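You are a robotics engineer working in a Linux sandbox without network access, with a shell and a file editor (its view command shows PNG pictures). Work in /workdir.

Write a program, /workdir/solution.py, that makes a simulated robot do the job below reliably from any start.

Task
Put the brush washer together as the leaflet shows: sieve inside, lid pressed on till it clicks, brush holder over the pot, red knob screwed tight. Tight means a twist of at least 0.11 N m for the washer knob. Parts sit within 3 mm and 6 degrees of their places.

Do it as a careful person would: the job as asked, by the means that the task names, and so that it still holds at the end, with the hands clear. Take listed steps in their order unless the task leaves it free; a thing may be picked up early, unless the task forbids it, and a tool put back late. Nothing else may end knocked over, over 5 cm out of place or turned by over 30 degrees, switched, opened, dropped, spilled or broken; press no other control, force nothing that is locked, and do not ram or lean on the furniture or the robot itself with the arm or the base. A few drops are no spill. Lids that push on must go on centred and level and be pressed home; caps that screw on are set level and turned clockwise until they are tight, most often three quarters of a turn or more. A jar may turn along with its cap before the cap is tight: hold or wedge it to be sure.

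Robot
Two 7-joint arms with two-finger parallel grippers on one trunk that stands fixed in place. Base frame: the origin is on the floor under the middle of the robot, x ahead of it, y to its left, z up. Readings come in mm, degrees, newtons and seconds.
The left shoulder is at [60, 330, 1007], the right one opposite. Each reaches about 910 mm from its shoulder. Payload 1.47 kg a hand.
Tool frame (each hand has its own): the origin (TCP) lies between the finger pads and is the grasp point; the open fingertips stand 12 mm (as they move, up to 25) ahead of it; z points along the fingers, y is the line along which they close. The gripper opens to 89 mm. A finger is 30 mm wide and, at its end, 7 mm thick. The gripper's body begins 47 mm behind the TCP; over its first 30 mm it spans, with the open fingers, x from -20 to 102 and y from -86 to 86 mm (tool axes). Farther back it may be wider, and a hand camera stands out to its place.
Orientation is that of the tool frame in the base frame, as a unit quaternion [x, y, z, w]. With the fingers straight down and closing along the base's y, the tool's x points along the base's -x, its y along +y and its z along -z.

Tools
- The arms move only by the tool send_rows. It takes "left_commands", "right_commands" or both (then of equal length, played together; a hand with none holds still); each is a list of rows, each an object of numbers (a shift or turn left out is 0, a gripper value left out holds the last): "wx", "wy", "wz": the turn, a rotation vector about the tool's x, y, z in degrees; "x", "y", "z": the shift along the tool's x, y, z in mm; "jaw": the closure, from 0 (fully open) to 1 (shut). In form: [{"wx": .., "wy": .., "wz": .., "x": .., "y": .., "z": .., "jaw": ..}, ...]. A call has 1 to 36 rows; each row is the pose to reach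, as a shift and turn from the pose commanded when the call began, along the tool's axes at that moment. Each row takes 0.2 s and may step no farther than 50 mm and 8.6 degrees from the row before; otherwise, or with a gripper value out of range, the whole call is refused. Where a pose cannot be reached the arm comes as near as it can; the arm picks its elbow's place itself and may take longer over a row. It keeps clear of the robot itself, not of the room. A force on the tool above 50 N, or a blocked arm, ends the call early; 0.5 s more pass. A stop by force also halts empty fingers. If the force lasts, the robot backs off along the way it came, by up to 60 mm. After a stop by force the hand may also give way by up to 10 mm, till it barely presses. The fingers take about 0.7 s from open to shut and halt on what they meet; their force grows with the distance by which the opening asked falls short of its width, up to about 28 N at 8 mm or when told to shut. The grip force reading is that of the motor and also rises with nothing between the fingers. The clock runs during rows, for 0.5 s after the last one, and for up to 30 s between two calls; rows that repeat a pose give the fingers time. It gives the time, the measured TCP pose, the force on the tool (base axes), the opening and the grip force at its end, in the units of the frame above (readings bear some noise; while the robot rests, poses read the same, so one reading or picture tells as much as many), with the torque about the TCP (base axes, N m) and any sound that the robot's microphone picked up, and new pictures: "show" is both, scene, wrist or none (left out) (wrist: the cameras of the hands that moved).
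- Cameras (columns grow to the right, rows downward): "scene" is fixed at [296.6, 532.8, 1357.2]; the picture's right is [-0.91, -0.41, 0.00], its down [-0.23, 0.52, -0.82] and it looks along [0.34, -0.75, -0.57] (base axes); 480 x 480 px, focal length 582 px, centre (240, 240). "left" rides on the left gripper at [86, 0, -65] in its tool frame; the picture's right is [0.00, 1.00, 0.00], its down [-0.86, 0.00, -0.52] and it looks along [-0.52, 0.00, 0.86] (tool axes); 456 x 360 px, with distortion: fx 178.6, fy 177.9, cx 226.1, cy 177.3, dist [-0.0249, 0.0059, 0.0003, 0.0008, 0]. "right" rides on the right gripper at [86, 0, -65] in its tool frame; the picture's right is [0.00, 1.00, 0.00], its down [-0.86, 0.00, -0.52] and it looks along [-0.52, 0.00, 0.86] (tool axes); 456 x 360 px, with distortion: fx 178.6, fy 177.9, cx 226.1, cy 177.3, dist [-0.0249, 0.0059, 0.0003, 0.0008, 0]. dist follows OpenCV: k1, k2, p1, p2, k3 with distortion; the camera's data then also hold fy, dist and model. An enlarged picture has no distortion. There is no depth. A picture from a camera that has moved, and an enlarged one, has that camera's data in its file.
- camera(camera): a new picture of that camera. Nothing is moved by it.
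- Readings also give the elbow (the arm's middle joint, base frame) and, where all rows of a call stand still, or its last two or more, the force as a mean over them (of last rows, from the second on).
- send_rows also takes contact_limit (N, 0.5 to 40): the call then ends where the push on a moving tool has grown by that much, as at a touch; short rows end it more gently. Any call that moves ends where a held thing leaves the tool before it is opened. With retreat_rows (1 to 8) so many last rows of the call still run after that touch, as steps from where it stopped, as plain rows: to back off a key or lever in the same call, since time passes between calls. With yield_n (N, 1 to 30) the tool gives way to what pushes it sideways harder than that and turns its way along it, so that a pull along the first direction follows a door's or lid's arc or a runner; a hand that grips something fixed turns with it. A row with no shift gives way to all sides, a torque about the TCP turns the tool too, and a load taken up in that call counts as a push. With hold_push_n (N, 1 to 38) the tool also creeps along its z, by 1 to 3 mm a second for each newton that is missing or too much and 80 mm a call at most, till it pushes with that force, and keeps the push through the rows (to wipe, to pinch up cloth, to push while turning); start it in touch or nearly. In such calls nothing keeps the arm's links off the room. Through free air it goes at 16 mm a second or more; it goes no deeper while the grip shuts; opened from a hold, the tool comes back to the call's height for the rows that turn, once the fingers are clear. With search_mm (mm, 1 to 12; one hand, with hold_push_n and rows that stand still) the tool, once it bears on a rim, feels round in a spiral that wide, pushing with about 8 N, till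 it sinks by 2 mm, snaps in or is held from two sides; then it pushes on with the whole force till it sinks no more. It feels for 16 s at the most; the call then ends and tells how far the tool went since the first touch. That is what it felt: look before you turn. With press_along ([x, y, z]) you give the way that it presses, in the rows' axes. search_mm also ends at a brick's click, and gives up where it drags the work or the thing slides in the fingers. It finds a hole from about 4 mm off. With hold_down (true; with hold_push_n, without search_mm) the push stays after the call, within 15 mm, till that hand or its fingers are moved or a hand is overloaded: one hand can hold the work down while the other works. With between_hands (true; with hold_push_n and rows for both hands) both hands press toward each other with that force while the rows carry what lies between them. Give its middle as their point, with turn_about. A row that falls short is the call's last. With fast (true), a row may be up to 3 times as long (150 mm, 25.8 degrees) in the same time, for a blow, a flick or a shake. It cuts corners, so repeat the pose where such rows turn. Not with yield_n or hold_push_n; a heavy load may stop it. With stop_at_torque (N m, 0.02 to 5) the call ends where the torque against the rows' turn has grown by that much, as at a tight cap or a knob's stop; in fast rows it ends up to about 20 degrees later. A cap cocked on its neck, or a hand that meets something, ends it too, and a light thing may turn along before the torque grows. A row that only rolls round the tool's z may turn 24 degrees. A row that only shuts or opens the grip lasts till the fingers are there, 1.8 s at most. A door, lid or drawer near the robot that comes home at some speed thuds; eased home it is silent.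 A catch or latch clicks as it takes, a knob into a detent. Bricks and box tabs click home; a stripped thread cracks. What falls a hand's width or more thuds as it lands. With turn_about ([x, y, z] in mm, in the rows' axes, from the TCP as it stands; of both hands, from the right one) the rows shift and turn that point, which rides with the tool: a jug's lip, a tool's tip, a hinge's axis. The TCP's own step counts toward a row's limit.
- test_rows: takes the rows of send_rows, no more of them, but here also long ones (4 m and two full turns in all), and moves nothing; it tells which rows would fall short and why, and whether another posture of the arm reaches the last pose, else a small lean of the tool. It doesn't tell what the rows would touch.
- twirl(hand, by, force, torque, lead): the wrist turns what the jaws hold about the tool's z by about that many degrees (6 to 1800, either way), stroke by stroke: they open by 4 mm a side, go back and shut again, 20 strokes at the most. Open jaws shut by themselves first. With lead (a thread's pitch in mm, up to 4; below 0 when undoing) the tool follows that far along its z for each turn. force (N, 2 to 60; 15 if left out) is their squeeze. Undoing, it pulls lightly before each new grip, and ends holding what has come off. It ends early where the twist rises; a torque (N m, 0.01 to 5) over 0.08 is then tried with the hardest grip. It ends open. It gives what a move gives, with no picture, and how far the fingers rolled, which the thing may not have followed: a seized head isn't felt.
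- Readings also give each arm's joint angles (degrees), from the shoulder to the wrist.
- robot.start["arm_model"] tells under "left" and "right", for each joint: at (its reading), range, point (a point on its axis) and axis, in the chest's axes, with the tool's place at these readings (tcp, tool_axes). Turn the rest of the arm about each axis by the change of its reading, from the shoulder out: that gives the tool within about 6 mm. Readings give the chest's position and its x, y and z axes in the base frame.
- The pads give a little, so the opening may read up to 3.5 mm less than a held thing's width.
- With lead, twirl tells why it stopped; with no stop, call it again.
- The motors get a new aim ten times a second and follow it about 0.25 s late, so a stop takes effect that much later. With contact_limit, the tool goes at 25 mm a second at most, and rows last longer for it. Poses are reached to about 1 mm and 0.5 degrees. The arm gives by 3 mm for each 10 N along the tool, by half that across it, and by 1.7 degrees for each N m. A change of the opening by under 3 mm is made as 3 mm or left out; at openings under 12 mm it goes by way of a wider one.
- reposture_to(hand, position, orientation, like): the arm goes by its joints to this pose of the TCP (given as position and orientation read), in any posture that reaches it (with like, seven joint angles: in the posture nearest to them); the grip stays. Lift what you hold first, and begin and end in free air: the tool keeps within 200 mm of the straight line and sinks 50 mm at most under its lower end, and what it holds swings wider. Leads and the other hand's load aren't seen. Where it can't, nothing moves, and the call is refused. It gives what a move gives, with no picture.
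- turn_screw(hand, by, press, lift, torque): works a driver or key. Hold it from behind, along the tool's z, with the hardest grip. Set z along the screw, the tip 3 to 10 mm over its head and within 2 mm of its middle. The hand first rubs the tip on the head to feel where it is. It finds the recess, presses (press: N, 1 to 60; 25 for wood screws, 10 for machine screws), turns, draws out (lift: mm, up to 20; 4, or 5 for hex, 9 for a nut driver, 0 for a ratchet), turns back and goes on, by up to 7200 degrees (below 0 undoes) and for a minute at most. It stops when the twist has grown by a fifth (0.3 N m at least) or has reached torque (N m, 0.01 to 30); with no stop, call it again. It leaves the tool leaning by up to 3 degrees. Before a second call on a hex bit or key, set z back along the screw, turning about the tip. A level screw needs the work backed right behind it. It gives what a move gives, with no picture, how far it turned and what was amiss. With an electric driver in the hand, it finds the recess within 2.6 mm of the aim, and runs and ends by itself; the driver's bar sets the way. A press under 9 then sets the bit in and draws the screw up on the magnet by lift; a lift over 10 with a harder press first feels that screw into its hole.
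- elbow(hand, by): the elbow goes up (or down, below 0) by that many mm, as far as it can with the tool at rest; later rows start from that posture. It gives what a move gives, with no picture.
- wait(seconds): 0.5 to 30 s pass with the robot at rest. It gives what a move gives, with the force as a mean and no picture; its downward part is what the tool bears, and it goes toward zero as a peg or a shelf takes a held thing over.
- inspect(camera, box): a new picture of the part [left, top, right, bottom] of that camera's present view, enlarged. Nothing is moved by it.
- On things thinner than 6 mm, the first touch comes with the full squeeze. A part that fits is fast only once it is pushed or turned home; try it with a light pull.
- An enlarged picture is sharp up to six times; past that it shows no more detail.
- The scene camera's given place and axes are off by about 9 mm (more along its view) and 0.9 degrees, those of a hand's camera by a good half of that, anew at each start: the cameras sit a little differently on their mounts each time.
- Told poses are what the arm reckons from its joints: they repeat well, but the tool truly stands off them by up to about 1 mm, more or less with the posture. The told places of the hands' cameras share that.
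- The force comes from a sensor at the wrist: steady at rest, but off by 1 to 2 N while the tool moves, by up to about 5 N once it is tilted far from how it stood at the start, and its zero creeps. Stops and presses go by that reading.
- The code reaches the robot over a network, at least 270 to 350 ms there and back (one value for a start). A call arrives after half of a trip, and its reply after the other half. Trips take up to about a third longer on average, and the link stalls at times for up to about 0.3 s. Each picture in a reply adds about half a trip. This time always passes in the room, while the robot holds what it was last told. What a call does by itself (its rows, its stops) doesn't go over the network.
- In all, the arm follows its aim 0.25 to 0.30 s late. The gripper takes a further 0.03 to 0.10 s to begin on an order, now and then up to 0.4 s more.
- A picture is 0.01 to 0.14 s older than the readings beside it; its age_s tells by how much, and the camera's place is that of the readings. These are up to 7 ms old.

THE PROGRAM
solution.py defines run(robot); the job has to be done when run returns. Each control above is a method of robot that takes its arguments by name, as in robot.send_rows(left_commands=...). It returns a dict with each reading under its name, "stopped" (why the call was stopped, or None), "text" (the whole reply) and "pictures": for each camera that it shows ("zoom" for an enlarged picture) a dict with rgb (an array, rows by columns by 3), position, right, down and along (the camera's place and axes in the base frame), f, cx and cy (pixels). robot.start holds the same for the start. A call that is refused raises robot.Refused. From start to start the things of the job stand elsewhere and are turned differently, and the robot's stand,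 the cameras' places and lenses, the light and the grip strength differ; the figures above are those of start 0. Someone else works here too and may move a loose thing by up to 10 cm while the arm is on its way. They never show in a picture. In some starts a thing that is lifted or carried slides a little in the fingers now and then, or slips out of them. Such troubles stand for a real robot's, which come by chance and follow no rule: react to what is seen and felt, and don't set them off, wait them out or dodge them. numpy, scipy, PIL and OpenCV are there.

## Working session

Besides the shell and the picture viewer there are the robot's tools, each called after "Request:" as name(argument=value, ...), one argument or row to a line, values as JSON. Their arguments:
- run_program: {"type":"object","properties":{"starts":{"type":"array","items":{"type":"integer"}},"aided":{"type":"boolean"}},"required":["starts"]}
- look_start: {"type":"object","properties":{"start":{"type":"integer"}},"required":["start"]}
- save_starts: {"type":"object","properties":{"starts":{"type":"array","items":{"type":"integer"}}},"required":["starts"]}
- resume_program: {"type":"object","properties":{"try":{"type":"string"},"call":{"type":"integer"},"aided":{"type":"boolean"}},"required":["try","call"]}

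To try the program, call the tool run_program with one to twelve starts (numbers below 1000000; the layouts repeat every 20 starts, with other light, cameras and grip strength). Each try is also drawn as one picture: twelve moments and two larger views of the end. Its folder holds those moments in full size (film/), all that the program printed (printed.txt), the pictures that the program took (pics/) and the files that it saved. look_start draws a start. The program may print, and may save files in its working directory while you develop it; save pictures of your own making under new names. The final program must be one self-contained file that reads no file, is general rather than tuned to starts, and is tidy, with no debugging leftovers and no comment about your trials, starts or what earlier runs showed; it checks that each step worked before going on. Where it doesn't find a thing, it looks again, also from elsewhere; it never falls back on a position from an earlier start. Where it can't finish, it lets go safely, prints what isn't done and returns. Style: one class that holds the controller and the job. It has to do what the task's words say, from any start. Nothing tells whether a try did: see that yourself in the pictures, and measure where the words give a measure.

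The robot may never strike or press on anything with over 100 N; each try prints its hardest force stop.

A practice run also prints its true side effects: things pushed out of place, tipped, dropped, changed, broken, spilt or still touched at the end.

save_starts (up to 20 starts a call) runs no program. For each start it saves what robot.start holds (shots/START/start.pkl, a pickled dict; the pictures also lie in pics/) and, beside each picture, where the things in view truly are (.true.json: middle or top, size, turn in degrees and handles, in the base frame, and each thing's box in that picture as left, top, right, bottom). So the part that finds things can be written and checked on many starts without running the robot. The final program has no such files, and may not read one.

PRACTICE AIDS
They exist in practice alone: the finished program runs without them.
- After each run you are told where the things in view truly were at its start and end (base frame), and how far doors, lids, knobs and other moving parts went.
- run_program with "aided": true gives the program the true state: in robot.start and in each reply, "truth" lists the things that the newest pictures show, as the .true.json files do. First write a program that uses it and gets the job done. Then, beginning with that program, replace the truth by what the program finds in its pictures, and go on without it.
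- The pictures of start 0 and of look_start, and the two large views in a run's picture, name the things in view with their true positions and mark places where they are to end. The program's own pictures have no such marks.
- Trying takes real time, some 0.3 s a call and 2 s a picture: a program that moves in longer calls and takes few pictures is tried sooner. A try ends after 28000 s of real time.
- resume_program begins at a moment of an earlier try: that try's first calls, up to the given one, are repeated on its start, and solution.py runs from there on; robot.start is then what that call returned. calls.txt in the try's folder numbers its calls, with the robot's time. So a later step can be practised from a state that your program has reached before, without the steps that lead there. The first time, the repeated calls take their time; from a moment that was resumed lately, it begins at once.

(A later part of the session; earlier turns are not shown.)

```bash
cd /workdir && ls && cat mk.sh && for f in src/p0_head.py src/p1_geom.py src/p1b_const.py src/p2_shapes.py src/p3_vision.py; do echo "#### $f"; cat $f; done
```

```text
an1.py
ba.py
ba2.py
ba3.py
ba_cam.pkl
ba_tool.pkl
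dev_base.py
exp1.py
exp2.py
exp3.py
mk.sh
mont.py
pics
runs
shots
solution.py
src
start0
v
#!/bin/bash
cd /workdir; cat src/p0_head.py src/p1_geom.py src/p1b_const.py src/p[2-9]_*.py src/c[0-9]_*.py "$@" > solution.py; python3 -c "import solution"
#### src/p0_head.py
"""Assembles the brush washer: sieve, lid, post, brush holder and knob.

Poses are 4 x 4 matrices in the base frame; lengths are in mm and angles in degrees.
"""
from types import SimpleNamespace as Record

import cv2
import numpy as np
from scipy.spatial.transform import Rotation

#### src/p1_geom.py

def shift(x=0.0, y=0.0, z=0.0):
    pose = np.eye(4)
    pose[:3, 3] = x, y, z
    return pose


def turn(x=0.0, y=0.0, z=0.0):
    """The pose that turns by this rotation vector."""
    pose = np.eye(4)
    pose[:3, :3] = cv2.Rodrigues(np.radians([x, y, z]))[0]
    return pose


def inv(pose):
    back = np.eye(4)
    back[:3, :3] = pose[:3, :3].T
    back[:3, 3] = -pose[:3, 3] @ pose[:3, :3]
    return back


def apply(pose, points):
    return np.asarray(points, float) @ pose[:3, :3].T + pose[:3, 3]


def unit(vectors):
    return vectors / np.maximum(np.linalg.norm(vectors, axis=-1, keepdims=True), 1e-9)


def rotvec(pose):
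    return Rotation.from_matrix(pose[:3, :3]).as_rotvec(degrees=True)


def nudged(pose, step):
    """The pose shifted by step[:3] and turned about its origin by step[3:], in base axes."""
    moved = turn(*step[3:]) @ pose
    moved[:3, 3] = pose[:3, 3] + step[:3]
    return moved


def offset(start, end):
    """The step for which nudged(start, step) is end."""
    return np.r_[end[:3, 3] - start[:3, 3], rotvec(end @ inv(start))]


def swing(start, end):
    """The shortest turn from one direction to another, as a rotation vector."""
    axis = np.cross(start, end)
    return unit(axis) * np.degrees(np.arctan2(np.linalg.norm(axis), np.dot(start, end)))


def heading(pose):
    return np.degrees(np.arctan2(pose[1, 0], pose[0, 0]))


def lean(pose):
    return np.degrees(np.arccos(np.clip(pose[2, 2], -1, 1)))


def wrap(angle, period=360):
    return (angle + period / 2) % period - period / 2


UP = np.array([0.0, 0.0, 1.0])
DOWN = turn(y=180)
#### src/p1b_const.py

HANDS = {"left": 1, "right": -1}
CAMERA = shift(86, 0, -65) @ turn(z=90) @ turn(x=-31.1)
ROW_MM, ROW_DEGREES = 40, 8
STRAIGHTEST_ELBOW = 35
TABLE = 750.0
WORK_AREA = (240, 820), (-480, 440)
GRID_MM, GRID_RIM = 2.0, 95
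#### src/p2_shapes.py


def bar(x, y, z, corner=0.0, hollow=False, edges="tbs"):
    """An upright prism over these ranges; edges names what shows: top, bottom, sides."""
    low, high = np.array([x, y, z], float).T
    return Record(middle=(low + high) / 2, half=(high - low) / 2, corner=corner,
                  hollow=hollow, edges=edges)


def square(side, z, x=0.0, **more):
    return bar((x - side / 2, x + side / 2), (-side / 2, side / 2), z, **more)


def disc(radius, z, x=0.0, y=0.0, **more):
    return bar((x - radius, x + radius), (y - radius, y + radius), z, corner=radius, **more)


def outline(prism, spacing):
    """Points round a prism at its middle height, and the outline's directions there."""
    core = prism.half[:2] - prism.corner
    points, ways = [], []
    for quarter in range(4):
        frame = turn(z=90 * quarter)[:3, :3]
        out, along = core[quarter % 2], core[1 - quarter % 2]
        count = int(np.ceil(2 * along / spacing - 1e-6))
        span = max(along - 0.6, 0.0)
        for at in (np.arange(count) + 0.5) / max(count, 1) * 2 - 1:
            points.append(frame @ (out + prism.corner, at * span, 0))
            ways.append(frame[:, 1])
        count = int(np.ceil(prism.corner * np.pi / 2 / spacing)) if prism.corner > core.min() / 4 else 0
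        for at in (np.arange(count) + 0.5) / max(count, 1) * np.pi / 2:
            cos, sin = np.cos(at), np.sin(at)
            points.append(frame @ (out + prism.corner * cos, along + prism.corner * sin, 0))
            ways.append(frame @ (-sin, cos, 0))
    return np.array(points) + prism.middle, np.array(ways)


def shape(*prisms):
    """A rigid shape, with points on its level edges and a cloud of points on its skin."""
    points, ways, cloud = [np.zeros((0, 3))], [np.zeros((0, 3))], []
    for prism in prisms:
        ring, along = outline(prism, np.clip(prism.half[:2].sum() / 18, 1.2, 8))
        for edge, side in ("t", 1), ("b", -1):
            if edge in prism.edges:
                points.append(ring + side * prism.half[2] * UP)
                ways.append(along)
        if not prism.hollow:
            ring = outline(prism, 9)[0]
            for height in np.linspace(-1, 1, 2 + int(prism.half[2] / 5)):
                cloud.append(ring + height * prism.half[2] * UP)
    solids = [prism for prism in prisms if not prism.hollow]
    return Record(prisms=prisms, points=np.vstack(points), ways=np.vstack(ways), cloud=np.vstack(cloud),
                  middles=np.array([p.middle for p in solids]),
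                  cores=np.array([p.half - (p.corner, p.corner, 0) for p in solids]),
                  corners=np.array([p.corner for p in solids]))


def distance(form, points):
    """The signed distance of points from a shape, in the shape's frame; holes count as filled."""
    beyond = np.abs(points[..., None, :] - form.middles) - form.cores
    x, y, z = beyond[..., 0], beyond[..., 1], beyond[..., 2]
    flat = np.hypot(np.maximum(x, 0), np.maximum(y, 0)) + np.minimum(np.maximum(x, y), 0) - form.corners
    each = np.hypot(np.maximum(flat, 0), np.maximum(z, 0)) + np.minimum(np.maximum(flat, z), 0)
    return each.min(-1)


def edges(form, eye):
    """Points and directions of a shape's level edges and of its sides as seen from eye."""
    points, ways = [form.points], [form.ways]
    for prism in form.prisms:
        if "s" not in prism.edges:
            continue
        count = int(np.clip(prism.half[2] / 0.8, 3, 30))
        heights = ((np.arange(count) + 0.5) / count * 2 - 1) * (prism.half[2] - 0.6)
        signs = np.array([[1, 1], [1, -1], [-1, 1], [-1, -1]])
        pivots = prism.middle[:2] + signs * (prism.half[:2] - prism.corner)
        rays = pivots - eye[:2]
        ranges = np.linalg.norm(rays, axis=1)
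        if np.all(np.abs(eye[:2] - prism.middle[:2]) < prism.half[:2] + 2):
            continue
        ahead = np.arctan2(*(prism.middle[:2] - eye[:2])[::-1])
        bearings = (np.arctan2(rays[:, 1], rays[:, 0]) - ahead + np.pi) % (2 * np.pi) - np.pi
        for side in 1, -1:
            grazing = bearings + side * np.arcsin(np.minimum(prism.corner / ranges, 1))
            outer = np.argmax(side * grazing)
            angle = ahead + grazing[outer]
            foot = pivots[outer] + side * prism.corner * np.array([-np.sin(angle), np.cos(angle)])
            points.append(np.c_[np.tile(foot, (count, 1)), prism.middle[2] + heights])
            ways.append(np.tile(UP, (count, 1)))
    return np.vstack(points), np.vstack(ways)


def unhidden(points, eye, bodies):
    """Which points no body hides from eye; bodies are pairs of a shape and its pose."""
    rays = unit(eye - points)
    ranges = np.linalg.norm(eye - points, axis=1) - 45
    free = np.ones(len(points), bool)
    for form, pose in bodies:
        starts, ways = apply(inv(pose), points), rays @ pose[:3, :3]
        gone = np.full(len(points), 0.4)
        going = np.flatnonzero(free)
        while len(going):
            gap = distance(form, starts[going] + gone[going, None] * ways[going])
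            free[going[gap < -0.1]] = False
            gone[going] += np.maximum(gap, 0.5 + 0.06 * gone[going])
            going = going[free[going] & (gone[going] < ranges[going])]
    return free
#### src/p3_vision.py


def project(view, points):
    """Pixels and depths of base-frame points."""
    local = apply(inv(view.pose), points)
    depths = np.maximum(local[..., 2], 1.0)
    return local[..., :2] / depths[..., None] * view.f + view.centre, depths


def framed(view, pixels, margin=2):
    return np.all((pixels > margin) & (pixels < np.array(view.rgb.shape[1::-1]) - 1 - margin), axis=-1)


def sample(image, pixels):
    return cv2.remap(image, pixels.astype(np.float32), None, cv2.INTER_LINEAR,
                     borderMode=cv2.BORDER_REPLICATE)


def make_view(picture, pose, hands=()):
    """A picture with its camera's pose, its colour gradients and the hands that it may show."""
    smooth = cv2.GaussianBlur(picture["rgb"].astype(np.float32), (0, 0), 0.8)
    slopes = [cv2.Sobel(smooth, cv2.CV_32F, x, 1 - x, scale=1 / 8) for x in (1, 0)]
    grain = np.percentile(np.linalg.norm(slopes[0], axis=2), 35)
    return Record(pose=pose, f=picture["f"], centre=np.array([picture["cx"], picture["cy"]]) - 0.5,
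                  rgb=smooth, slopes=slopes, grain=max(grain, 0.4), hands=list(hands), slack=(0.4, 0.08))


def visible_edges(view, form, pose, others):
    """The shape's edge points that the view shows, and their directions."""
    eye = view.pose[:3, 3]
    points, ways = edges(form, apply(inv(pose), eye))
    places = apply(pose, points)
    keep = framed(view, project(view, places)[0])
    keep &= np.abs(np.sum(unit(places - eye) * (ways @ pose[:3, :3].T), axis=1)) < 0.97
    keep[keep] = unhidden(places[keep], eye, [(form, pose), *others, *view.hands])
    return points[keep], ways[keep]


def match_edges(view, places, ways, reach):
    """Looks across projected edges; gives pixels, normals, and offsets and weights of edges found."""
    pixels = project(view, places)[0]
    along = unit(project(view, places + 0.1 * ways)[0] - pixels)
    normals = along[:, ::-1] * (1, -1)
    steps = np.arange(-reach - 1, reach + 2)
    grid = pixels[:, None] + steps[:, None] * normals[:, None]
    right, down = (sum(sample(slope, grid + side * along[:, None]) for side in (-1.5, 0, 1.5)) / 3
                   for slope in view.slopes)
    across, astray = (np.linalg.norm(right * way[:, :1, None] + down * way[:, 1:, None], axis=2)
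                      for way in (normals, along))
    before, here, after = across[:, :-2], across[:, 1:-1], across[:, 2:]
    strength = np.maximum(here - 2 * astray[:, 1:-1] - view.grain, 0)
    strength *= (here > before) & (here >= after) & framed(view, grid[:, 1:-1], 1)
    offsets = steps[1:-1] + 0.5 * (after - before) / np.maximum(2 * here - before - after, 1e-6)
    weights = strength / (strength + 3 * view.grain + 0.15 * strength.max(1, keepdims=True))
    best = np.argsort(-weights, axis=1)[:, :5]
    return (pixels, normals, np.take_along_axis(offsets, best, 1),
            np.take_along_axis(weights, best, 1))


def pulls(gaps, weights, blur):
    """How far each edge point is drawn by the edges near it, and how firmly."""
    shares = weights * np.exp(-0.5 * np.minimum(gaps / blur, 20) ** 2)
    total = shares.sum(1)
    return (shares * gaps).sum(1) / (total + 1e-9), total / (total + 0.15) * shares.max(1) ** 0.5


def pixel_slopes(view, places, normals, origin):
    """How pixels move along their normals as the places are nudged about origin."""
    local = apply(inv(view.pose), places)
    sideways = np.c_[normals, -np.sum(normals * local[:, :2], axis=1) / local[:, 2]]
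    slopes = sideways * (view.f / local[:, 2:]) @ view.pose[:3, :3].T
    return np.c_[slopes, np.radians(np.cross(places - origin, slopes))]


def fit(views, bodies, blurs, others=()):
    """Moves bodies till their edges lie on those in the views.

    A body has a form, a pose and a slack (mm and degrees about that pose). blurs are the
    distances (mm) over which edges attract, round by round. Each body gets a score: the
    share of its edges that were found.
    """
    views = [Record(**vars(view)) for view in views]
    movers = [*bodies, *views]
    anchors = [mover.pose for mover in movers]
    slacks = [body.slack for body in bodies] + [np.repeat(view.slack, 3) for view in views]
    prior = np.concatenate(slacks).astype(float) ** -2
    for blur in blurs:
        matches = []
        for v, view in enumerate(views, len(bodies)):
            for b, body in enumerate(bodies):
                rest = [(other.form, other.pose) for other in bodies if other is not body]
                points, ways = visible_edges(view, body.form, body.pose, [*rest, *others])
                if len(points) < 8:
                    continue
                places = apply(body.pose, points)
                width = max(blur * view.f / np.median(project(view, places)[1]), 0.8)
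                found = match_edges(view, places, ways @ body.pose[:3, :3].T, int(2.5 * width + 3))
                matches.append((b, v, points, width, *found))
        for _ in range(3):
            normal = np.diag(prior)
            wanted = prior * np.concatenate([offset(m.pose, a) for m, a in zip(movers, anchors)])
            for b, v, points, width, pixels, normals, offsets, weights in matches:
                body, view = movers[b], movers[v]
                places = apply(body.pose, points)
                moved = np.sum((project(view, places)[0] - pixels) * normals, axis=1)
                gaps, trust = pulls(offsets - moved[:, None], weights, width)
                trust *= min(1, 100 / len(points)) / width ** 2
                slopes = np.c_[pixel_slopes(view, places, normals, body.pose[:3, 3]),
                               -pixel_slopes(view, places, normals, view.pose[:3, 3])]
                index = np.r_[6 * b:6 * b + 6, 6 * v:6 * v + 6]
                normal[np.ix_(index, index)] += slopes.T * trust @ slopes
                wanted[index] += slopes.T @ (trust * gaps)
            for mover, step in zip(movers, np.linalg.solve(normal, wanted).reshape(-1, 6)):
                mover.pose = nudged(mover.pose, step)
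    for b, body in enumerate(bodies):
        hits = [(weights * (np.abs(offsets) < width + 0.4)).max(1) > 0.25
                for index, _, _, width, _, _, offsets, weights in matches if index == b]
        body.seen = sum(map(len, hits))
        body.score = np.concatenate(hits).mean() if hits else 0.0
    return views
```

```bash
cd /workdir && for f in src/p4_parts.py src/p5_search.py src/c0_init.py src/c1_arm.py src/c2_see.py exp3.py; do echo "#### $f"; cat $f; done
```

```text
#### src/p4_parts.py


def ring(radius, z, count=8, x=0.0):
    angles = np.arange(count) * 2 * np.pi / count
    return np.c_[x + radius * np.cos(angles), radius * np.sin(angles), np.full(count, z)]


def hand_shape(gap):
    """The gripper, in its tool frame, at this opening."""
    tip = fingertip(gap)
    prisms = [bar((-22, 40), (-64, 64), (-77, -47)), bar((-40, 40), (-62, 62), (-250, -77), corner=25),
              bar((70, 103), (-17, 17), (-88, -48)), bar((40, 100), (-10, 10), (-160, -88)),
              bar((-66, -40), (-25, 25), (-145, -80))]
    for side in 1, -1:
        def span(inner, outer):
            return sorted((side * inner, side * outer))
        prisms += [bar((-15, 16), span(gap / 2, gap / 2 + 7), (tip - 18, tip)),
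                   bar((-15, 16), span(gap / 2, gap / 2 + 13), (tip - 46, tip - 16)),
                   bar((-18, 18), span(gap / 2 + 4, gap / 2 + 26), (tip - 58, tip - 34)),
                   bar((-18, 18), span(20, gap / 2 + 42), (-77, tip - 52))]
    return shape(*prisms)


def fingertip(gap):
    """How far the fingertips stand ahead of the TCP; the fingers swing on 55 mm links."""
    return np.sqrt(55 ** 2 - (gap / 2 - 8.5) ** 2) - 29.7


def open_fingers():
    """The outline of the wide open fingers that the hand's own camera sees."""
    lines = [((-14.11, 44.39, -22), 2, 29), ((-9, 44.42, 10.28), 0, 19), ((15.73, 46.6, 9.77), 1, 3.6),
             ((16.28, 51.33, -3), 2, 11), ((8.28, 58.31, -22), 2, 13)]
    form = shape(disc(1, (-60, -59), edges=""))
    for start, axis, length in lines:
        way = np.eye(3)[axis]
        line = start + np.linspace(0, length, max(4, int(length)))[:, None] * way
        form.points = np.vstack([form.points, line, line * (1, -1, 1)])
        form.ways = np.vstack([form.ways, np.tile(way, (2 * len(line), 1))])
    return form


POT_AXIS, SOCKET_AXIS, HOLDER_HOLE = -16.0, 54.1, 50.55

# Each thing in its own frame, standing on z = 0. period: the turn about z after which it looks
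# the same (0 if round); colours: points where it shows a colour; rests: ways in which it may lie.
THINGS = {
    "board": Record(
        form=shape(bar((-145, 145), (-100, 100), (0, 6), edges="t"),
                   bar((-145, 145), (93.2, 100), (6, 17.8), edges="t"),
                   bar((-116, -84), (24.2, 56), (6, 31), edges="ts")),
        period=360, rests=[np.eye(4)],
        colours={"brown": [(x, y, 6) for x in (-135, -45, 45, 135) for y in (-90, -5, 80)]}),
    "pot": Record(
        form=shape(bar((-72, 72), (-54, 54), (2.9, 7.4), corner=20.7, edges="tb"),
                   disc(44.86, (7.4, 78), x=POT_AXIS, edges="ts"),
                   disc(43.14, (10, 78), x=POT_AXIS, hollow=True, edges="t"),
                   square(21.65, (7.4, 47.85), x=SOCKET_AXIS, edges="ts"),
                   square(12.8, (8, 47.85), x=SOCKET_AXIS, hollow=True, edges="t")),
        period=360, rests=[np.eye(4)],
        colours={"blue": [(x, side * y, 7) for side in (1, -1)
                          for x, y in ((62, 36), (45, 44), (25, 45), (-58, 42))],
                 "dark": ring(6, 48, 3, SOCKET_AXIS)}),
    "sieve": Record(
        form=shape(disc(40.4, (0, 15.75), edges="t"), disc(2, (15.75, 70.5), edges="s"),
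                   disc(6.76, (70.5, 87.1))),
        period=0, rests=[np.eye(4)],
        colours={"grey": ring(27, 16, 6), "dark": ring(2, 82, 3)}),
    "lid": Record(
        form=shape(disc(49.05, (0, 11.5), edges="ts"), disc(26.04, (12.05, 29)),
                   disc(22.85, (0, 29), hollow=True, edges="t")),
        period=0, rests=[np.eye(4)],
        colours={"blue": ring(40, 12, 12)}),
    "post": Record(
        form=shape(square(11.55, (0.3, 139.5), corner=0.3), square(7.6, (139.5, 150.6), corner=0.2, edges="ts"),
                   disc(2.97, (150.6, 165.3), edges="s"), disc(2, (165.3, 166), edges="t")),
        period=90, rests=[shift(-83, 0, 6) @ turn(y=90)],
        colours={"grey": [(0, 0, z) for z in range(8, 150, 14)]}),
    "holder": Record(
        form=shape(bar((-61.5, 61.5), (-8.8, 8.8), (0, 11.8), edges="ts"),
                   square(9.35, (0, 11.8), x=HOLDER_HOLE, hollow=True, edges="t"),
                   bar((-58, 11), (-21, -8.8), (0, 11.5), edges="")),
        period=360, rests=[np.eye(4)],
        colours={"dark": [(x, 0, 11) for x in range(-55, 56, 10)]}),
    "knob": Record(
        form=shape(disc(13.2, (1, 12.8), edges="s"), disc(12.23, (0, 13.8), edges="t"),
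                   disc(3.3, (0, 13.8), hollow=True, edges="t")),
        period=0, rests=[np.eye(4)],
        colours={"red": ring(8, 12), "not red": ring(24, 8, 6)}),
}
#### src/p5_search.py


def colour_maps(view):
    """For each of COLOURS, how much every pixel has it; the bright tablecloth counts as white."""
    pixels = view.rgb.reshape(-1, 3)[::7]
    brightness = pixels.min(1)
    white = np.median(pixels[brightness >= np.percentile(brightness, 85)], axis=0)
    red, green, blue = np.moveaxis(view.rgb / white + 0.02, 2, 0)
    top, least = np.maximum(np.maximum(red, green), blue), np.minimum(np.minimum(red, green), blue)

    def ramp(value, off, on):
        return np.clip((value - off) / (on - off), 0, 1).astype(np.float32)

    redness, warmth, chroma = (red - green) / (red + green), (red - blue) / (red + blue), 1 - least / top
    return {"blue": ramp(warmth, -0.08, -0.2), "red": ramp(redness, 0.24, 0.34),
            "not red": ramp(redness, 0.34, 0.24),
            "brown": ramp(warmth, 0.08, 0.18) * ramp(redness, 0.38, 0.3),
            "dark": ramp(top, 0.6, 0.42) * ramp(top - least, 0.12, 0.06),
            "grey": ramp(chroma, 0.3, 0.18) * ramp(top, 0.25, 0.4)}


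def open_pixels(view):
    """A map that is 1 where no hand is in the picture."""
    height, width = view.rgb.shape[:2]
    pixels = np.stack(np.meshgrid(np.linspace(0, width, 57), np.linspace(0, height, 45)), 2).reshape(-1, 2)
    rays = unit(np.c_[(pixels - view.centre) / view.f, np.ones(len(pixels))])
    free = unhidden(apply(view.pose, 260 * rays), view.pose[:3, 3], view.hands)
    free = cv2.erode(free.reshape(45, 57).astype(np.float32), np.ones((3, 3), np.uint8))
    return cv2.resize(free, (width, height))


def level_maps(views, grid, height):
    """What the views show on a level plane: edges by their direction (0 to 7), and colours."""
    points = np.dstack([grid, np.full(grid.shape[:2], height)])
    sums, total = {}, 0.05
    for view in views:
        pixels = project(view, points)[0]
        weight = framed(view, pixels) * sample(view.open, pixels)
        flat = sample(view.rgb, pixels)
        along_x, along_y = (cv2.Sobel(flat, cv2.CV_32F, k, 1 - k, scale=1 / 8) for k in (0, 1))
        slopes = [np.linalg.norm(np.cos(a) * along_y - np.sin(a) * along_x, axis=2)
                  for a in np.arange(8) * np.pi / 8]
        maps = {name: sample(image, pixels) for name, image in view.colours.items()}
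        for k in range(8):
            edge = np.maximum(slopes[k] - 2 * slopes[k - 4] - view.grain, 0)
            edge = cv2.dilate((edge / (edge + 8 + 2 * view.grain)).astype(np.float32), np.ones((2, 2), np.uint8))
            maps[k] = cv2.blur(edge, (2, 2), anchor=(0, 0))
        sums = {key: sums.get(key, 0) + weight * image for key, image in maps.items()}
        total = total + weight
    return {key: np.pad((image / total).astype(np.float32), GRID_RIM) for key, image in sums.items()}


def candidates(views, thing, area, floor, count=4):
    """The poses in which a thing that rests on the floor fits the views best, with their scores."""
    for view in views:
        if not hasattr(view, "colours"):
            view.colours, view.open = colour_maps(view), open_pixels(view)
    grid = np.dstack(np.meshgrid(*(np.arange(*span, GRID_MM) for span in area), indexing="ij"))
    rows, columns = grid.shape[:2]
    levels, found = {}, []

    def mean_of(points, keys):
        total = np.zeros((rows, columns), np.float32)
        for point, key in zip(points, keys):
            level = 6 * round(point[2] / 6)
            if level not in levels:
                levels[level] = level_maps(views, grid, floor + level)
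            i, j = np.round(point[:2] / GRID_MM).astype(int) + GRID_RIM
            total += levels[level][key][i:i + rows, j:j + columns]
        return total / len(points)

    for rest in thing.rests:
        eye = apply(inv(rest), 1500 * UP)
        points, ways = edges(thing.form, eye)
        keep = unhidden(points, eye, [(thing.form, np.eye(4))]) & (np.abs(ways @ rest[2, :3]) < 0.5)
        points, ways = points[keep], ways[keep]
        keep = np.unique(np.round(points / 7), axis=0, return_index=True)[1]
        keep = keep[np.linspace(0, len(keep) - 1, min(len(keep), 70)).astype(int)]
        points, ways = points[keep], ways[keep]
        spots = np.vstack(list(thing.colours.values()))
        names = [name for name, group in thing.colours.items() for _ in group]
        step = np.degrees(4 / np.linalg.norm(apply(rest, points)[:, :2], axis=1).max())
        yaws = [0] if thing.period == 0 and abs(rest[2, 2]) > 0.99 else np.arange(0, 360, step)
        best, best_yaw = np.zeros((2, rows, columns), np.float32)
        for yaw in yaws:
            pose = turn(z=yaw) @ rest
            turned = ways @ pose[:3, :3].T
            bins = np.round(np.arctan2(turned[:, 1], turned[:, 0]) * 8 / np.pi).astype(int) % 8
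            score = mean_of(apply(pose, points), bins) * mean_of(apply(pose, spots), names)
            best_yaw[score > best] = yaw
            best = np.maximum(best, score)
        for _ in range(count):
            i, j = np.unravel_index(best.argmax(), best.shape)
            found.append((best[i, j], shift(*grid[i, j], floor) @ turn(z=best_yaw[i, j]) @ rest))
            best[max(i - 8, 0):i + 9, max(j - 8, 0):j + 9] = 0
    return sorted(found, key=lambda item: -item[0])[:count]
#### src/c0_init.py


class Washer:
    """Drives the two arms and does the job."""

    def __init__(self, robot):
        self.robot = robot
        self.readings = dict(robot.start)
        self.chest = shift(*robot.start["chest position"])
        self.chest[:3, :3] = np.transpose(robot.start["chest axes"])
        self.aim = {hand: self.tool(hand) for hand in HANDS}
        self.mount = {hand: CAMERA for hand in HANDS}
        self.poses = {}

#### src/c1_arm.py
    # ---- arms ----

    def call(self, control, **arguments):
        """Uses one of the robot's controls and keeps its readings."""
        reply = getattr(self.robot, control)(**arguments)
        self.readings.update(reply)
        return reply

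    def tool(self, hand):
        pose = shift(*self.readings[hand + "_position"])
        pose[:3, :3] = Rotation.from_quat(self.readings[hand + "_orientation"]).as_matrix()
        return pose

    def gap(self, hand):
        return self.readings[hand + "_finger_gap"]

    def forward(self, hand, joints):
        """Tool positions, tool axes, Jacobians and elbow places for rows of joint angles."""
        arm = self.robot.start["arm_model"][hand]
        axes, origin = np.tile(self.chest[:3, :3], (len(joints), 1, 1)), self.chest[:3, 3]
        pivots, spins = [], []
        for point, axis, angles in zip(arm["point"], arm["axis"], (joints - arm["at"]).T):
            pivots.append(axes @ point + origin)
            spins.append(axes @ axis)
            axes = axes @ Rotation.from_rotvec(np.outer(angles, axis), degrees=True).as_matrix()
            origin = pivots[-1] - axes @ point
        places = axes @ arm["tcp"] + origin
        pivots, spins = np.stack(pivots, 1), np.stack(spins, 1)
        sweeps = np.radians(np.cross(spins, places[:, None] - pivots))
        jacobians = np.concatenate([sweeps, 4 * spins], axis=2).transpose(0, 2, 1)
        return places, axes @ np.transpose(arm["tool_axes"]), jacobians, pivots[:, 3]

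    def postures(self, hand, poses):
        """Elbow-up joint angles for tool poses, and the degrees left to the nearest limit."""
        poses = np.reshape(poses, (-1, 4, 4))
        joints = np.tile([0.0, -5, 0, 105, 0, 75, 0], (len(poses), 1))
        first = self.robot.start["arm_model"][hand]
        rays = poses[:, :3, 3] - 200 * poses[:, :3, 2] - apply(self.chest, first["point"][0])
        joints[:, 0] = np.degrees(np.arctan2(rays[:, 1], rays[:, 0])) * first["axis"][0][2]
        axes = self.forward(hand, joints)[1]
        roll = axes.transpose(0, 2, 1) @ poses[:, :3, :3]
        joints[:, 6] = self.roll_sense(hand) * np.degrees(
            np.arctan2(roll[:, 1, 0] - roll[:, 0, 1], roll[:, 0, 0] + roll[:, 1, 1]))
        for count in range(30):
            places, axes, jacobians, _ = self.forward(hand, joints)
            twists = Rotation.from_matrix(poses[:, :3, :3] @ axes.transpose(0, 2, 1))
            errors = np.c_[poses[:, :3, 3] - places, 4 * twists.as_rotvec(degrees=True)]
            drift = -joints * [0, 0, 0.3 * (count < 22), 0, 0, 0, 0]
            squares = jacobians @ jacobians.transpose(0, 2, 1) + 0.05 * np.eye(6)
            wanted = errors[..., None] - jacobians @ drift[..., None]
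            steps = drift + (jacobians.transpose(0, 2, 1) @ np.linalg.solve(squares, wanted))[..., 0]
            joints += steps * np.minimum(1, 20 / (np.abs(steps).max(1, keepdims=True) + 1e-9))
        joints[:, 6] = wrap(joints[:, 6])
        low, high = np.array(first["range"], float).T
        low[3] = STRAIGHTEST_ELBOW
        spare = np.minimum(joints - low, high - joints).min(1)
        return joints, np.where(np.linalg.norm(errors, axis=1) < 1, spare, -100.0)

    def roll_sense(self, hand):
        arm = self.robot.start["arm_model"][hand]
        return np.sign(np.dot(arm["axis"][6], arm["tool_axes"][2]))

    def path(self, hand, start, goal, wind=None):
        """Poses along a straight line, rolling the way round that the wrist allows."""
        tip = swing(start[:3, 2], goal[:3, 2])
        roll = heading(inv(turn(*tip) @ start) @ goal)
        if wind is not None:
            needed = self.roll_sense(hand) * (self.postures(hand, goal)[0][0, 6] - wind)
            roll += 360 * round((needed - roll) / 360)
        way = goal[:3, 3] - start[:3, 3]
        count = max(np.linalg.norm(way) / ROW_MM, np.hypot(np.linalg.norm(tip), roll) / ROW_DEGREES)
        count = int(np.ceil(max(count, 1)))
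        return [nudged(start, np.r_[way, tip] * part) @ turn(z=roll * part)
                for part in np.arange(1, count + 1) / count]

    def follow(self, hand, poses, jaw=None, **limits):
        """Sends the tool through poses; gives the last reply."""
        for first in range(0, len(poses), 21):
            batch = poses[first:first + 21]
            rows = []
            for pose in batch:
                step = inv(self.aim[hand]) @ pose
                row = dict(zip(("x", "y", "z", "wx", "wy", "wz"), np.r_[step[:3, 3], rotvec(step)].tolist()))
                rows.append(row if jaw is None else dict(row, jaw=jaw))
            reply = self.call("send_rows", **{hand + "_commands": rows}, **limits)
            miss = offset(self.tool(hand), batch[-1])
            strayed = np.linalg.norm(miss[:3]) > 2.5 or np.linalg.norm(miss[3:]) > 1.5
            self.aim[hand] = self.tool(hand) if reply["stopped"] or strayed else batch[-1]
            if reply["stopped"]:
                break
        return reply

    def move(self, hand, goal, **more):
        wind = self.readings[hand + "_joint angles"][6]
        return self.follow(hand, self.path(hand, self.aim[hand], goal, wind), **more)

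    def open_to(self, hand, gap):
        return self.follow(hand, [self.aim[hand]], jaw=float(np.clip(1 - gap / 89, 0, 1)))

#### src/c2_see.py
    # ---- cameras ----

    def look(self, hand, points, margin=6.0):
        """An enlarged view of these points and of so many mm round them, or None if out of sight."""
        lens = self.robot.start["pictures"][hand]
        camera = self.tool(hand) @ self.mount[hand]
        local = apply(inv(camera), points)
        local = local[local[:, 2] > 20]
        if not len(local):
            return None
        rays = np.clip(local[:, :2] / local[:, 2:], -1.5, 1.5)
        rays *= 1 + lens["dist"][0] * np.sum(rays ** 2, axis=1, keepdims=True)
        pixels = rays * lens["f"] + (lens["cx"], lens["cy"])
        size = np.array(lens["rgb"].shape[1::-1])
        rim = margin * lens["f"] / local[:, 2].min()
        low, high = np.clip(pixels.min(0) - rim, 0, size), np.clip(pixels.max(0) + rim, 0, size)
        if np.any(high - low < 2):
            return None
        half = size * np.clip(((high - low) / size).max(), 1 / 6, 1) / 2
        middle = np.clip((low + high) / 2, half, size - half)
        box = np.round(np.r_[middle - half, middle + half]).astype(int).tolist()
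        picture = self.robot.inspect(camera=hand, box=box)["pictures"]["zoom"]
        return make_view(picture, camera, [(hand_shape(self.gap(h)), self.tool(h)) for h in HANDS])

    def calibrate(self, hand):
        """Finds where the hand's camera truly sits, from how it sees the open fingers."""
        form = open_fingers()
        self.open_to(hand, 89)
        tool = self.tool(hand)
        view = self.look(hand, apply(tool, form.points), margin=14)
        view.hands, view.pose = [], CAMERA
        best = Record(score=-1)
        for depth in range(-24, 25, 6):
            for right, down in [(0, 0), (5, 0), (-5, 0), (0, 5), (0, -5)]:
                view.pose, view.slack = CAMERA @ shift(right, down, depth), (8, 0.4)
                fingers = Record(form=form, pose=np.eye(4), slack=[1e-3] * 6)
                fingers.camera = fit([view], [fingers], (3, 2, 1.2, 0.6, 0.3, 0.2, 0.1))[0].pose
                best = max(best, fingers, key=lambda trial: trial.score)
        if best.score < 0.8:
            return False
        self.mount[hand] = best.camera
        return True

#### exp3.py

def run(robot):
    import pickle
    w=Washer(robot); out={}
    for h,s in HANDS.items():
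        w.move(h,shift(0,0,max(0,1060-w.aim[h][2,3]))@w.aim[h])
        w.move(h,shift(450,s*200-20,1080)@turn(z=s*5)@DOWN)
    for h,s in HANDS.items():
        ok=w.calibrate(h); out[h]=(ok,w.mount[h]); print(h,ok,np.round(offset(np.eye(4),inv(CAMERA)@w.mount[h]),1))
    V=[]
    for h in HANDS:
        for ys in((-430,20),(-60,390)):
            v=w.look(h,[(x,y,TABLE) for x in(290,770) for y in ys],0); v.rgb=v.rgb.astype(np.float16); v.slopes=None; V.append(v)
    pickle.dump((V,out,robot.start.get('truth')),open('survey.pkl','wb'))
```

View /workdir/start0/pics/000_scene.png

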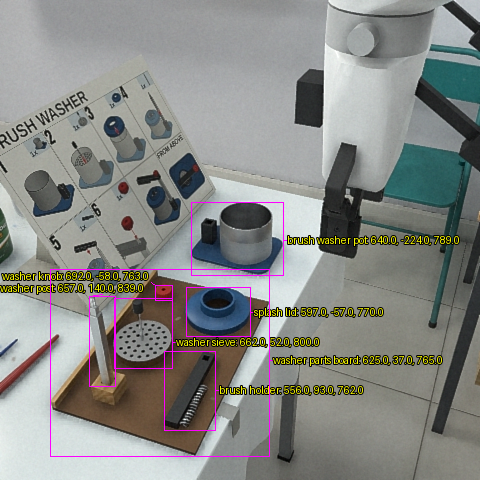

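```bash
cd /workdir && cat ba.py mont.py | head -120; python3 -c "
import pickle
V,out,T=pickle.load(open('runs/007_start1/survey.pkl','rb'))
for t in T: print(t)
print(V[0].rgb.shape,V[0].f,V[0].centre)
"; ls runs | head -50; cat shots/0/pics/*scene*.true.json | head -c 2500
```

```text
import pickle,sys,numpy as np,time
exec(''.join(open(f'/workdir/src/{n}.py').read() for n in ('p0_head','p1_geom','p2_shapes','p3_vision')))
np.set_printoptions(precision=2,suppress=True,linewidth=170)
from PIL import Image
CAM=shift(86,0,-65)@turn(z=90)@turn(x=-31.1)
D=dict(
 pot=dict(px=-18,R=46,r=44.5,H=78,sx=50,so=22,si=12.8,sh=46,hx=72,hy=54,c=15,ph=6,pb=2.3),
 lid=dict(R=49,h1=12,cr=25.5,ci=22.5,h2=15,H=29),
 knob=dict(R=12.3,Rt=12,r=3.3,H=14),
 sieve=dict(R=40.5,h=12,r=2,hr=7,h0=68,H=88,ht=5.5),
 post=dict(s=12,c=0.8,h1=140,t=8,h2=150,r=3,H=166,rt=2.3),
 holder=dict(hx=61.5,hy=9,H=12,x=50.5,s=8.6),
 board=dict(hx=145,hy=100,H=6,rw=8,rh=18,bx=-100,by=40,bs=32,bh=31,bi=14))
def build(n,d):
    d=Record(**d)
    if n=='pot': return shape(bar((-d.hx,d.hx),(-d.hy,d.hy),(d.pb,d.ph),corner=d.c,edges='tb'),disc(d.R,(d.ph,d.H),x=d.px,edges='ts'),disc(d.r,(d.ph+2,d.H),x=d.px,hollow=True,edges='t'),
        square(d.so,(d.ph,d.sh),x=d.sx,edges='ts'),square(d.si,(d.ph,d.sh),x=d.sx,hollow=True,edges='t'))
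    if n=='lid': return shape(disc(d.R,(0,d.h1),edges='ts'),disc(d.cr,(d.h2,d.H),edges='tbs'),disc(d.ci,(d.h1,d.H),hollow=True,edges='t'))
    if n=='knob': return shape(disc(d.R,(1,d.H-1),edges='s'),disc(d.Rt,(0,d.H),edges='t'),disc(d.r,(0,d.H),hollow=True,edges='t'))
    if n=='sieve': return shape(disc(d.R,(0,d.h),edges='t'),disc(d.r,(d.h,d.h0),edges='s'),disc(d.hr,(d.h0,d.H),edges='tbs'))
    if n=='post': return shape(square(d.s,(0,d.h1),corner=d.c,edges='ts'),square(d.t,(d.h1,d.h2),corner=d.c*.7,edges='ts'),disc(d.r,(d.h2,d.H-.7),edges='s'),disc(d.rt,(d.H-.7,d.H),edges='t'))
    if n=='holder': return shape(bar((-d.hx,d.hx),(-d.hy,d.hy),(0,d.H),edges='ts'),square(d.s,(0,d.H),x=d.x,hollow=True,edges='t'))
    if n=='board': return shape(bar((-d.hx,d.hx),(-d.hy,d.hy),(0,d.H),edges='t'),bar((-d.hx,d.hx),(d.hy-d.rw,d.hy),(d.H,d.rh),edges='t'),
        bar((d.bx-d.bs/2,d.bx+d.bs/2),(d.by-d.bs/2,d.by+d.bs/2),(d.H,d.bh),edges='ts'))
def campose(pic):
    C=shift(*pic['position']); C[:3,:3]=Rotation.from_matrix(np.c_[pic['right'],pic['down'],pic['along']]).as_matrix(); return C
def handshape(g):
    return shape(*[bar((-16,16),sorted((s*(g/2-1),s*(g/2+14))),(-30,14+13*(1-(g/89)**2)),edges='') for s in(1,-1)],*[bar((-18,18),sorted((s*(g/2+3),s*(g/2+40))),(-60,-12),edges='') for s in(1,-1)],bar((-35,35),(-65,65),(-150,-47),edges=''))
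def draw(view,bodies,scale=1,others=()):
    im=cv2.resize(np.clip(view.rgb,0,255).astype(np.uint8),None,fx=scale,fy=scale,interpolation=cv2.INTER_CUBIC)
    for b in bodies:
        p,w=visible_edges(view,b.form,b.pose,[(o.form,o.pose) for o in bodies if o is not b]+list(others))
        for u in (project(view,apply(b.pose,p))[0]+.5)*scale-.5: cv2.circle(im,tuple(np.round(u*8).astype(int)),6,(0,255,0),-1,cv2.LINE_AA,3)
    return im
def sheet(ims,out,cols=4):
    h=max(i.shape[0] for i in ims); w=max(i.shape[1] for i in ims)
    W=np.zeros((h*((len(ims)+cols-1)//cols),w*min(cols,len(ims)),3),np.uint8)
    for k,i in enumerate(ims): W[k//cols*h:k//cols*h+i.shape[0],k%cols*w:k%cols*w+i.shape[1]]=i[::-1,::-1]
    Image.fromarray(W).save(out)
def init(T,n):
    t=T[n]; P=shift(t['centre'][0],t['centre'][1],t['foot_top_z'][0])@turn(z=t['yaw'])
    return P@shift(0,6,0) if n=='holder' else P
if __name__=='__main__':
    data,T=pickle.load(open('runs/006_start3/data.pkl','rb'))
    ims=[]
    for n in D:
        ds=[d for d in data if d['tag']==n]
        for d in ds[:2] if n in('pot','post','lid','knob','holder') else ds[:1]:
            v=make_view(d['pic'],campose(d['pic']),[(handshape(89),d['tool'])])
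            b=Record(form=build(n,D[n]),pose=init(T,n),slack=[8,8,3,.3,.3,1])
            t=time.time(); fit([v],[b],[4,3,2,1]); print(n,b.score,b.seen,offset(init(T,n),b.pose),time.time()-t)
            ims.append(draw(v,[b]))
    sheet(ims,'v/a.png')
import sys
from PIL import Image, ImageDraw
def mont(out, files, cols=4, rot=True, scale=1.0):
    ims=[Image.open(f).convert('RGB') for f in files]
    if scale!=1: ims=[i.resize((int(i.width*scale),int(i.height*scale)),Image.LANCZOS) for i in ims]
    w=max(i.width for i in ims); h=max(i.height for i in ims)
    W=Image.new('RGB',(w*min(cols,len(ims)),h*((len(ims)+cols-1)//cols)))
    for k,(i,f) in enumerate(zip(ims,files)):
        if rot: i=i.rotate(180)
        ImageDraw.Draw(i).text((3,3),f.split('/')[-1],fill=(255,0,255))
        W.paste(i,((k%cols)*w,(k//cols)*h))
    W.save(out)
if __name__=='__main__':
    mont(sys.argv[1],sys.argv[3:],int(sys.argv[2]))
{'name': 'brush washer pot', 'centre': [458.0, -201.0, 789.0], 'size': [144.0, 108.0, 78.0], 'yaw': 3.0, 'tilt': 0, 'foot_top_z': [750.0, 828.0]}
{'name': 'washer sieve', 'centre': [459.0, 77.0, 800.0], 'size': [81.0, 81.0, 88.0], 'yaw': -87.0, 'tilt': 0, 'foot_top_z': [756.0, 844.0]}
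{'name': 'washer post', 'centre': [457.0, 165.0, 839.0], 'size': [12.0, 12.0, 166.0], 'yaw': -87.0, 'tilt': 0, 'foot_top_z': [756.0, 922.0]}
{'name': 'brush holder', 'centre': [339.0, 154.0, 762.0], 'size': [123.0, 30.0, 12.0], 'yaw': -78.0, 'tilt': 0, 'foot_top_z': [756.0, 768.0]}
{'name': 'splash lid', 'centre': [391.0, -31.0, 770.0], 'size': [98.0, 98.0, 29.0], 'yaw': -87.0, 'tilt': 0, 'foot_top_z': [756.0, 785.0]}
{'name': 'washer knob', 'centre': [387.0, 214.0, 760.0], 'size': [26.0, 26.0, 14.0], 'yaw': -169.0, 'tilt': 28, 'foot_top_z': [747.0, 773.0]}
{'name': 'brush washer leaflet', 'centre': [664.0, -180.0, 883.0], 'size': [420.0, 193.0, 265.0], 'yaw': -95.0, 'tilt': 0, 'foot_top_z': [750.0, 1015.0]}
{'name': 'washer parts board', 'centre': [421.0, 63.0, 765.0], 'size': [290.0, 200.0, 31.0], 'yaw': -87.0, 'tilt': 0, 'foot_top_z': [750.0, 781.0]}
{'name': 'wide 26 mm flat paintbrush', 'centre': [594.0, 180.0, 756.0], 'size': [200.0, 26.0, 13.0], 'yaw': 87.0, 'tilt': 0, 'foot_top_z': [750.0, 763.0]}
{'name': '6 mm round paintbrush', 'centre': [643.0, 205.0, 754.0], 'size': [190.0, 8.0, 8.0], 'yaw': 89.0, 'tilt': 0, 'foot_top_z': [750.0, 758.0]}
(360, 456, 3) 281.6 [367.8 288. ]
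002_start1
003_start1
004_start0
005_start3
006_start14
006_start16
006_start3
006_start7
007_start1
007_start10
007_start15
007_start17
007_start19
007_start2
007_start5
007_start6
007_start8
{"time_s": 0.0, "things": [{"name": "brush washer pot", "centre": [640.0, -224.0, 789.0], "size": [144.0, 108.0, 78.0], "yaw": 2.0, "tilt": 0, "foot_top_z": [750.0, 828.0], "box": [191, 202, 283, 275]}, {"name": "washer sieve", "centre": [662.0, 52.0, 800.0], "size": [81.0, 81.0, 88.0], "yaw": -86.0, "tilt": 0, "foot_top_z": [756.0, 844.0], "box": [114, 298, 172, 368]}, {"name": "washer post", "centre": [657.0, 140.0, 839.0], "size": [12.0, 12.0, 166.0], "yaw": -86.0, "tilt": 0, "foot_top_z": [756.0, 922.0], "box": [89, 296, 115, 386]}, {"name": "brush holder", "centre": [556.0, 93.0, 762.0], "size": [123.0, 30.0, 12.0], "yaw": -86.0, "tilt": 0, "foot_top_z": [756.0, 768.0], "box": [164, 351, 215, 430]}, {"name": "splash lid", "centre": [597.0, -57.0, 770.0], "size": [98.0, 98.0, 29.0], "yaw": -86.0, "tilt": 0, "foot_top_z": [756.0, 785.0], "box": [186, 287, 250, 336]}, {"name": "washer knob", "centre": [692.0, -58.0, 763.0], "size": [26.0, 26.0, 14.0], "yaw": -86.0, "tilt": 0, "foot_top_z": [756.0, 770.0], "box": [155, 285, 172, 300]}, {"name": "washer parts board", "centre": [625.0, 37.0, 765.0], "size": [290.0, 200.0, 31.0], "yaw": -86.0, "tilt": 0, "foot_top_z": [750.0, 781.0], "box": [50, 269, 269, 456]}]}
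```

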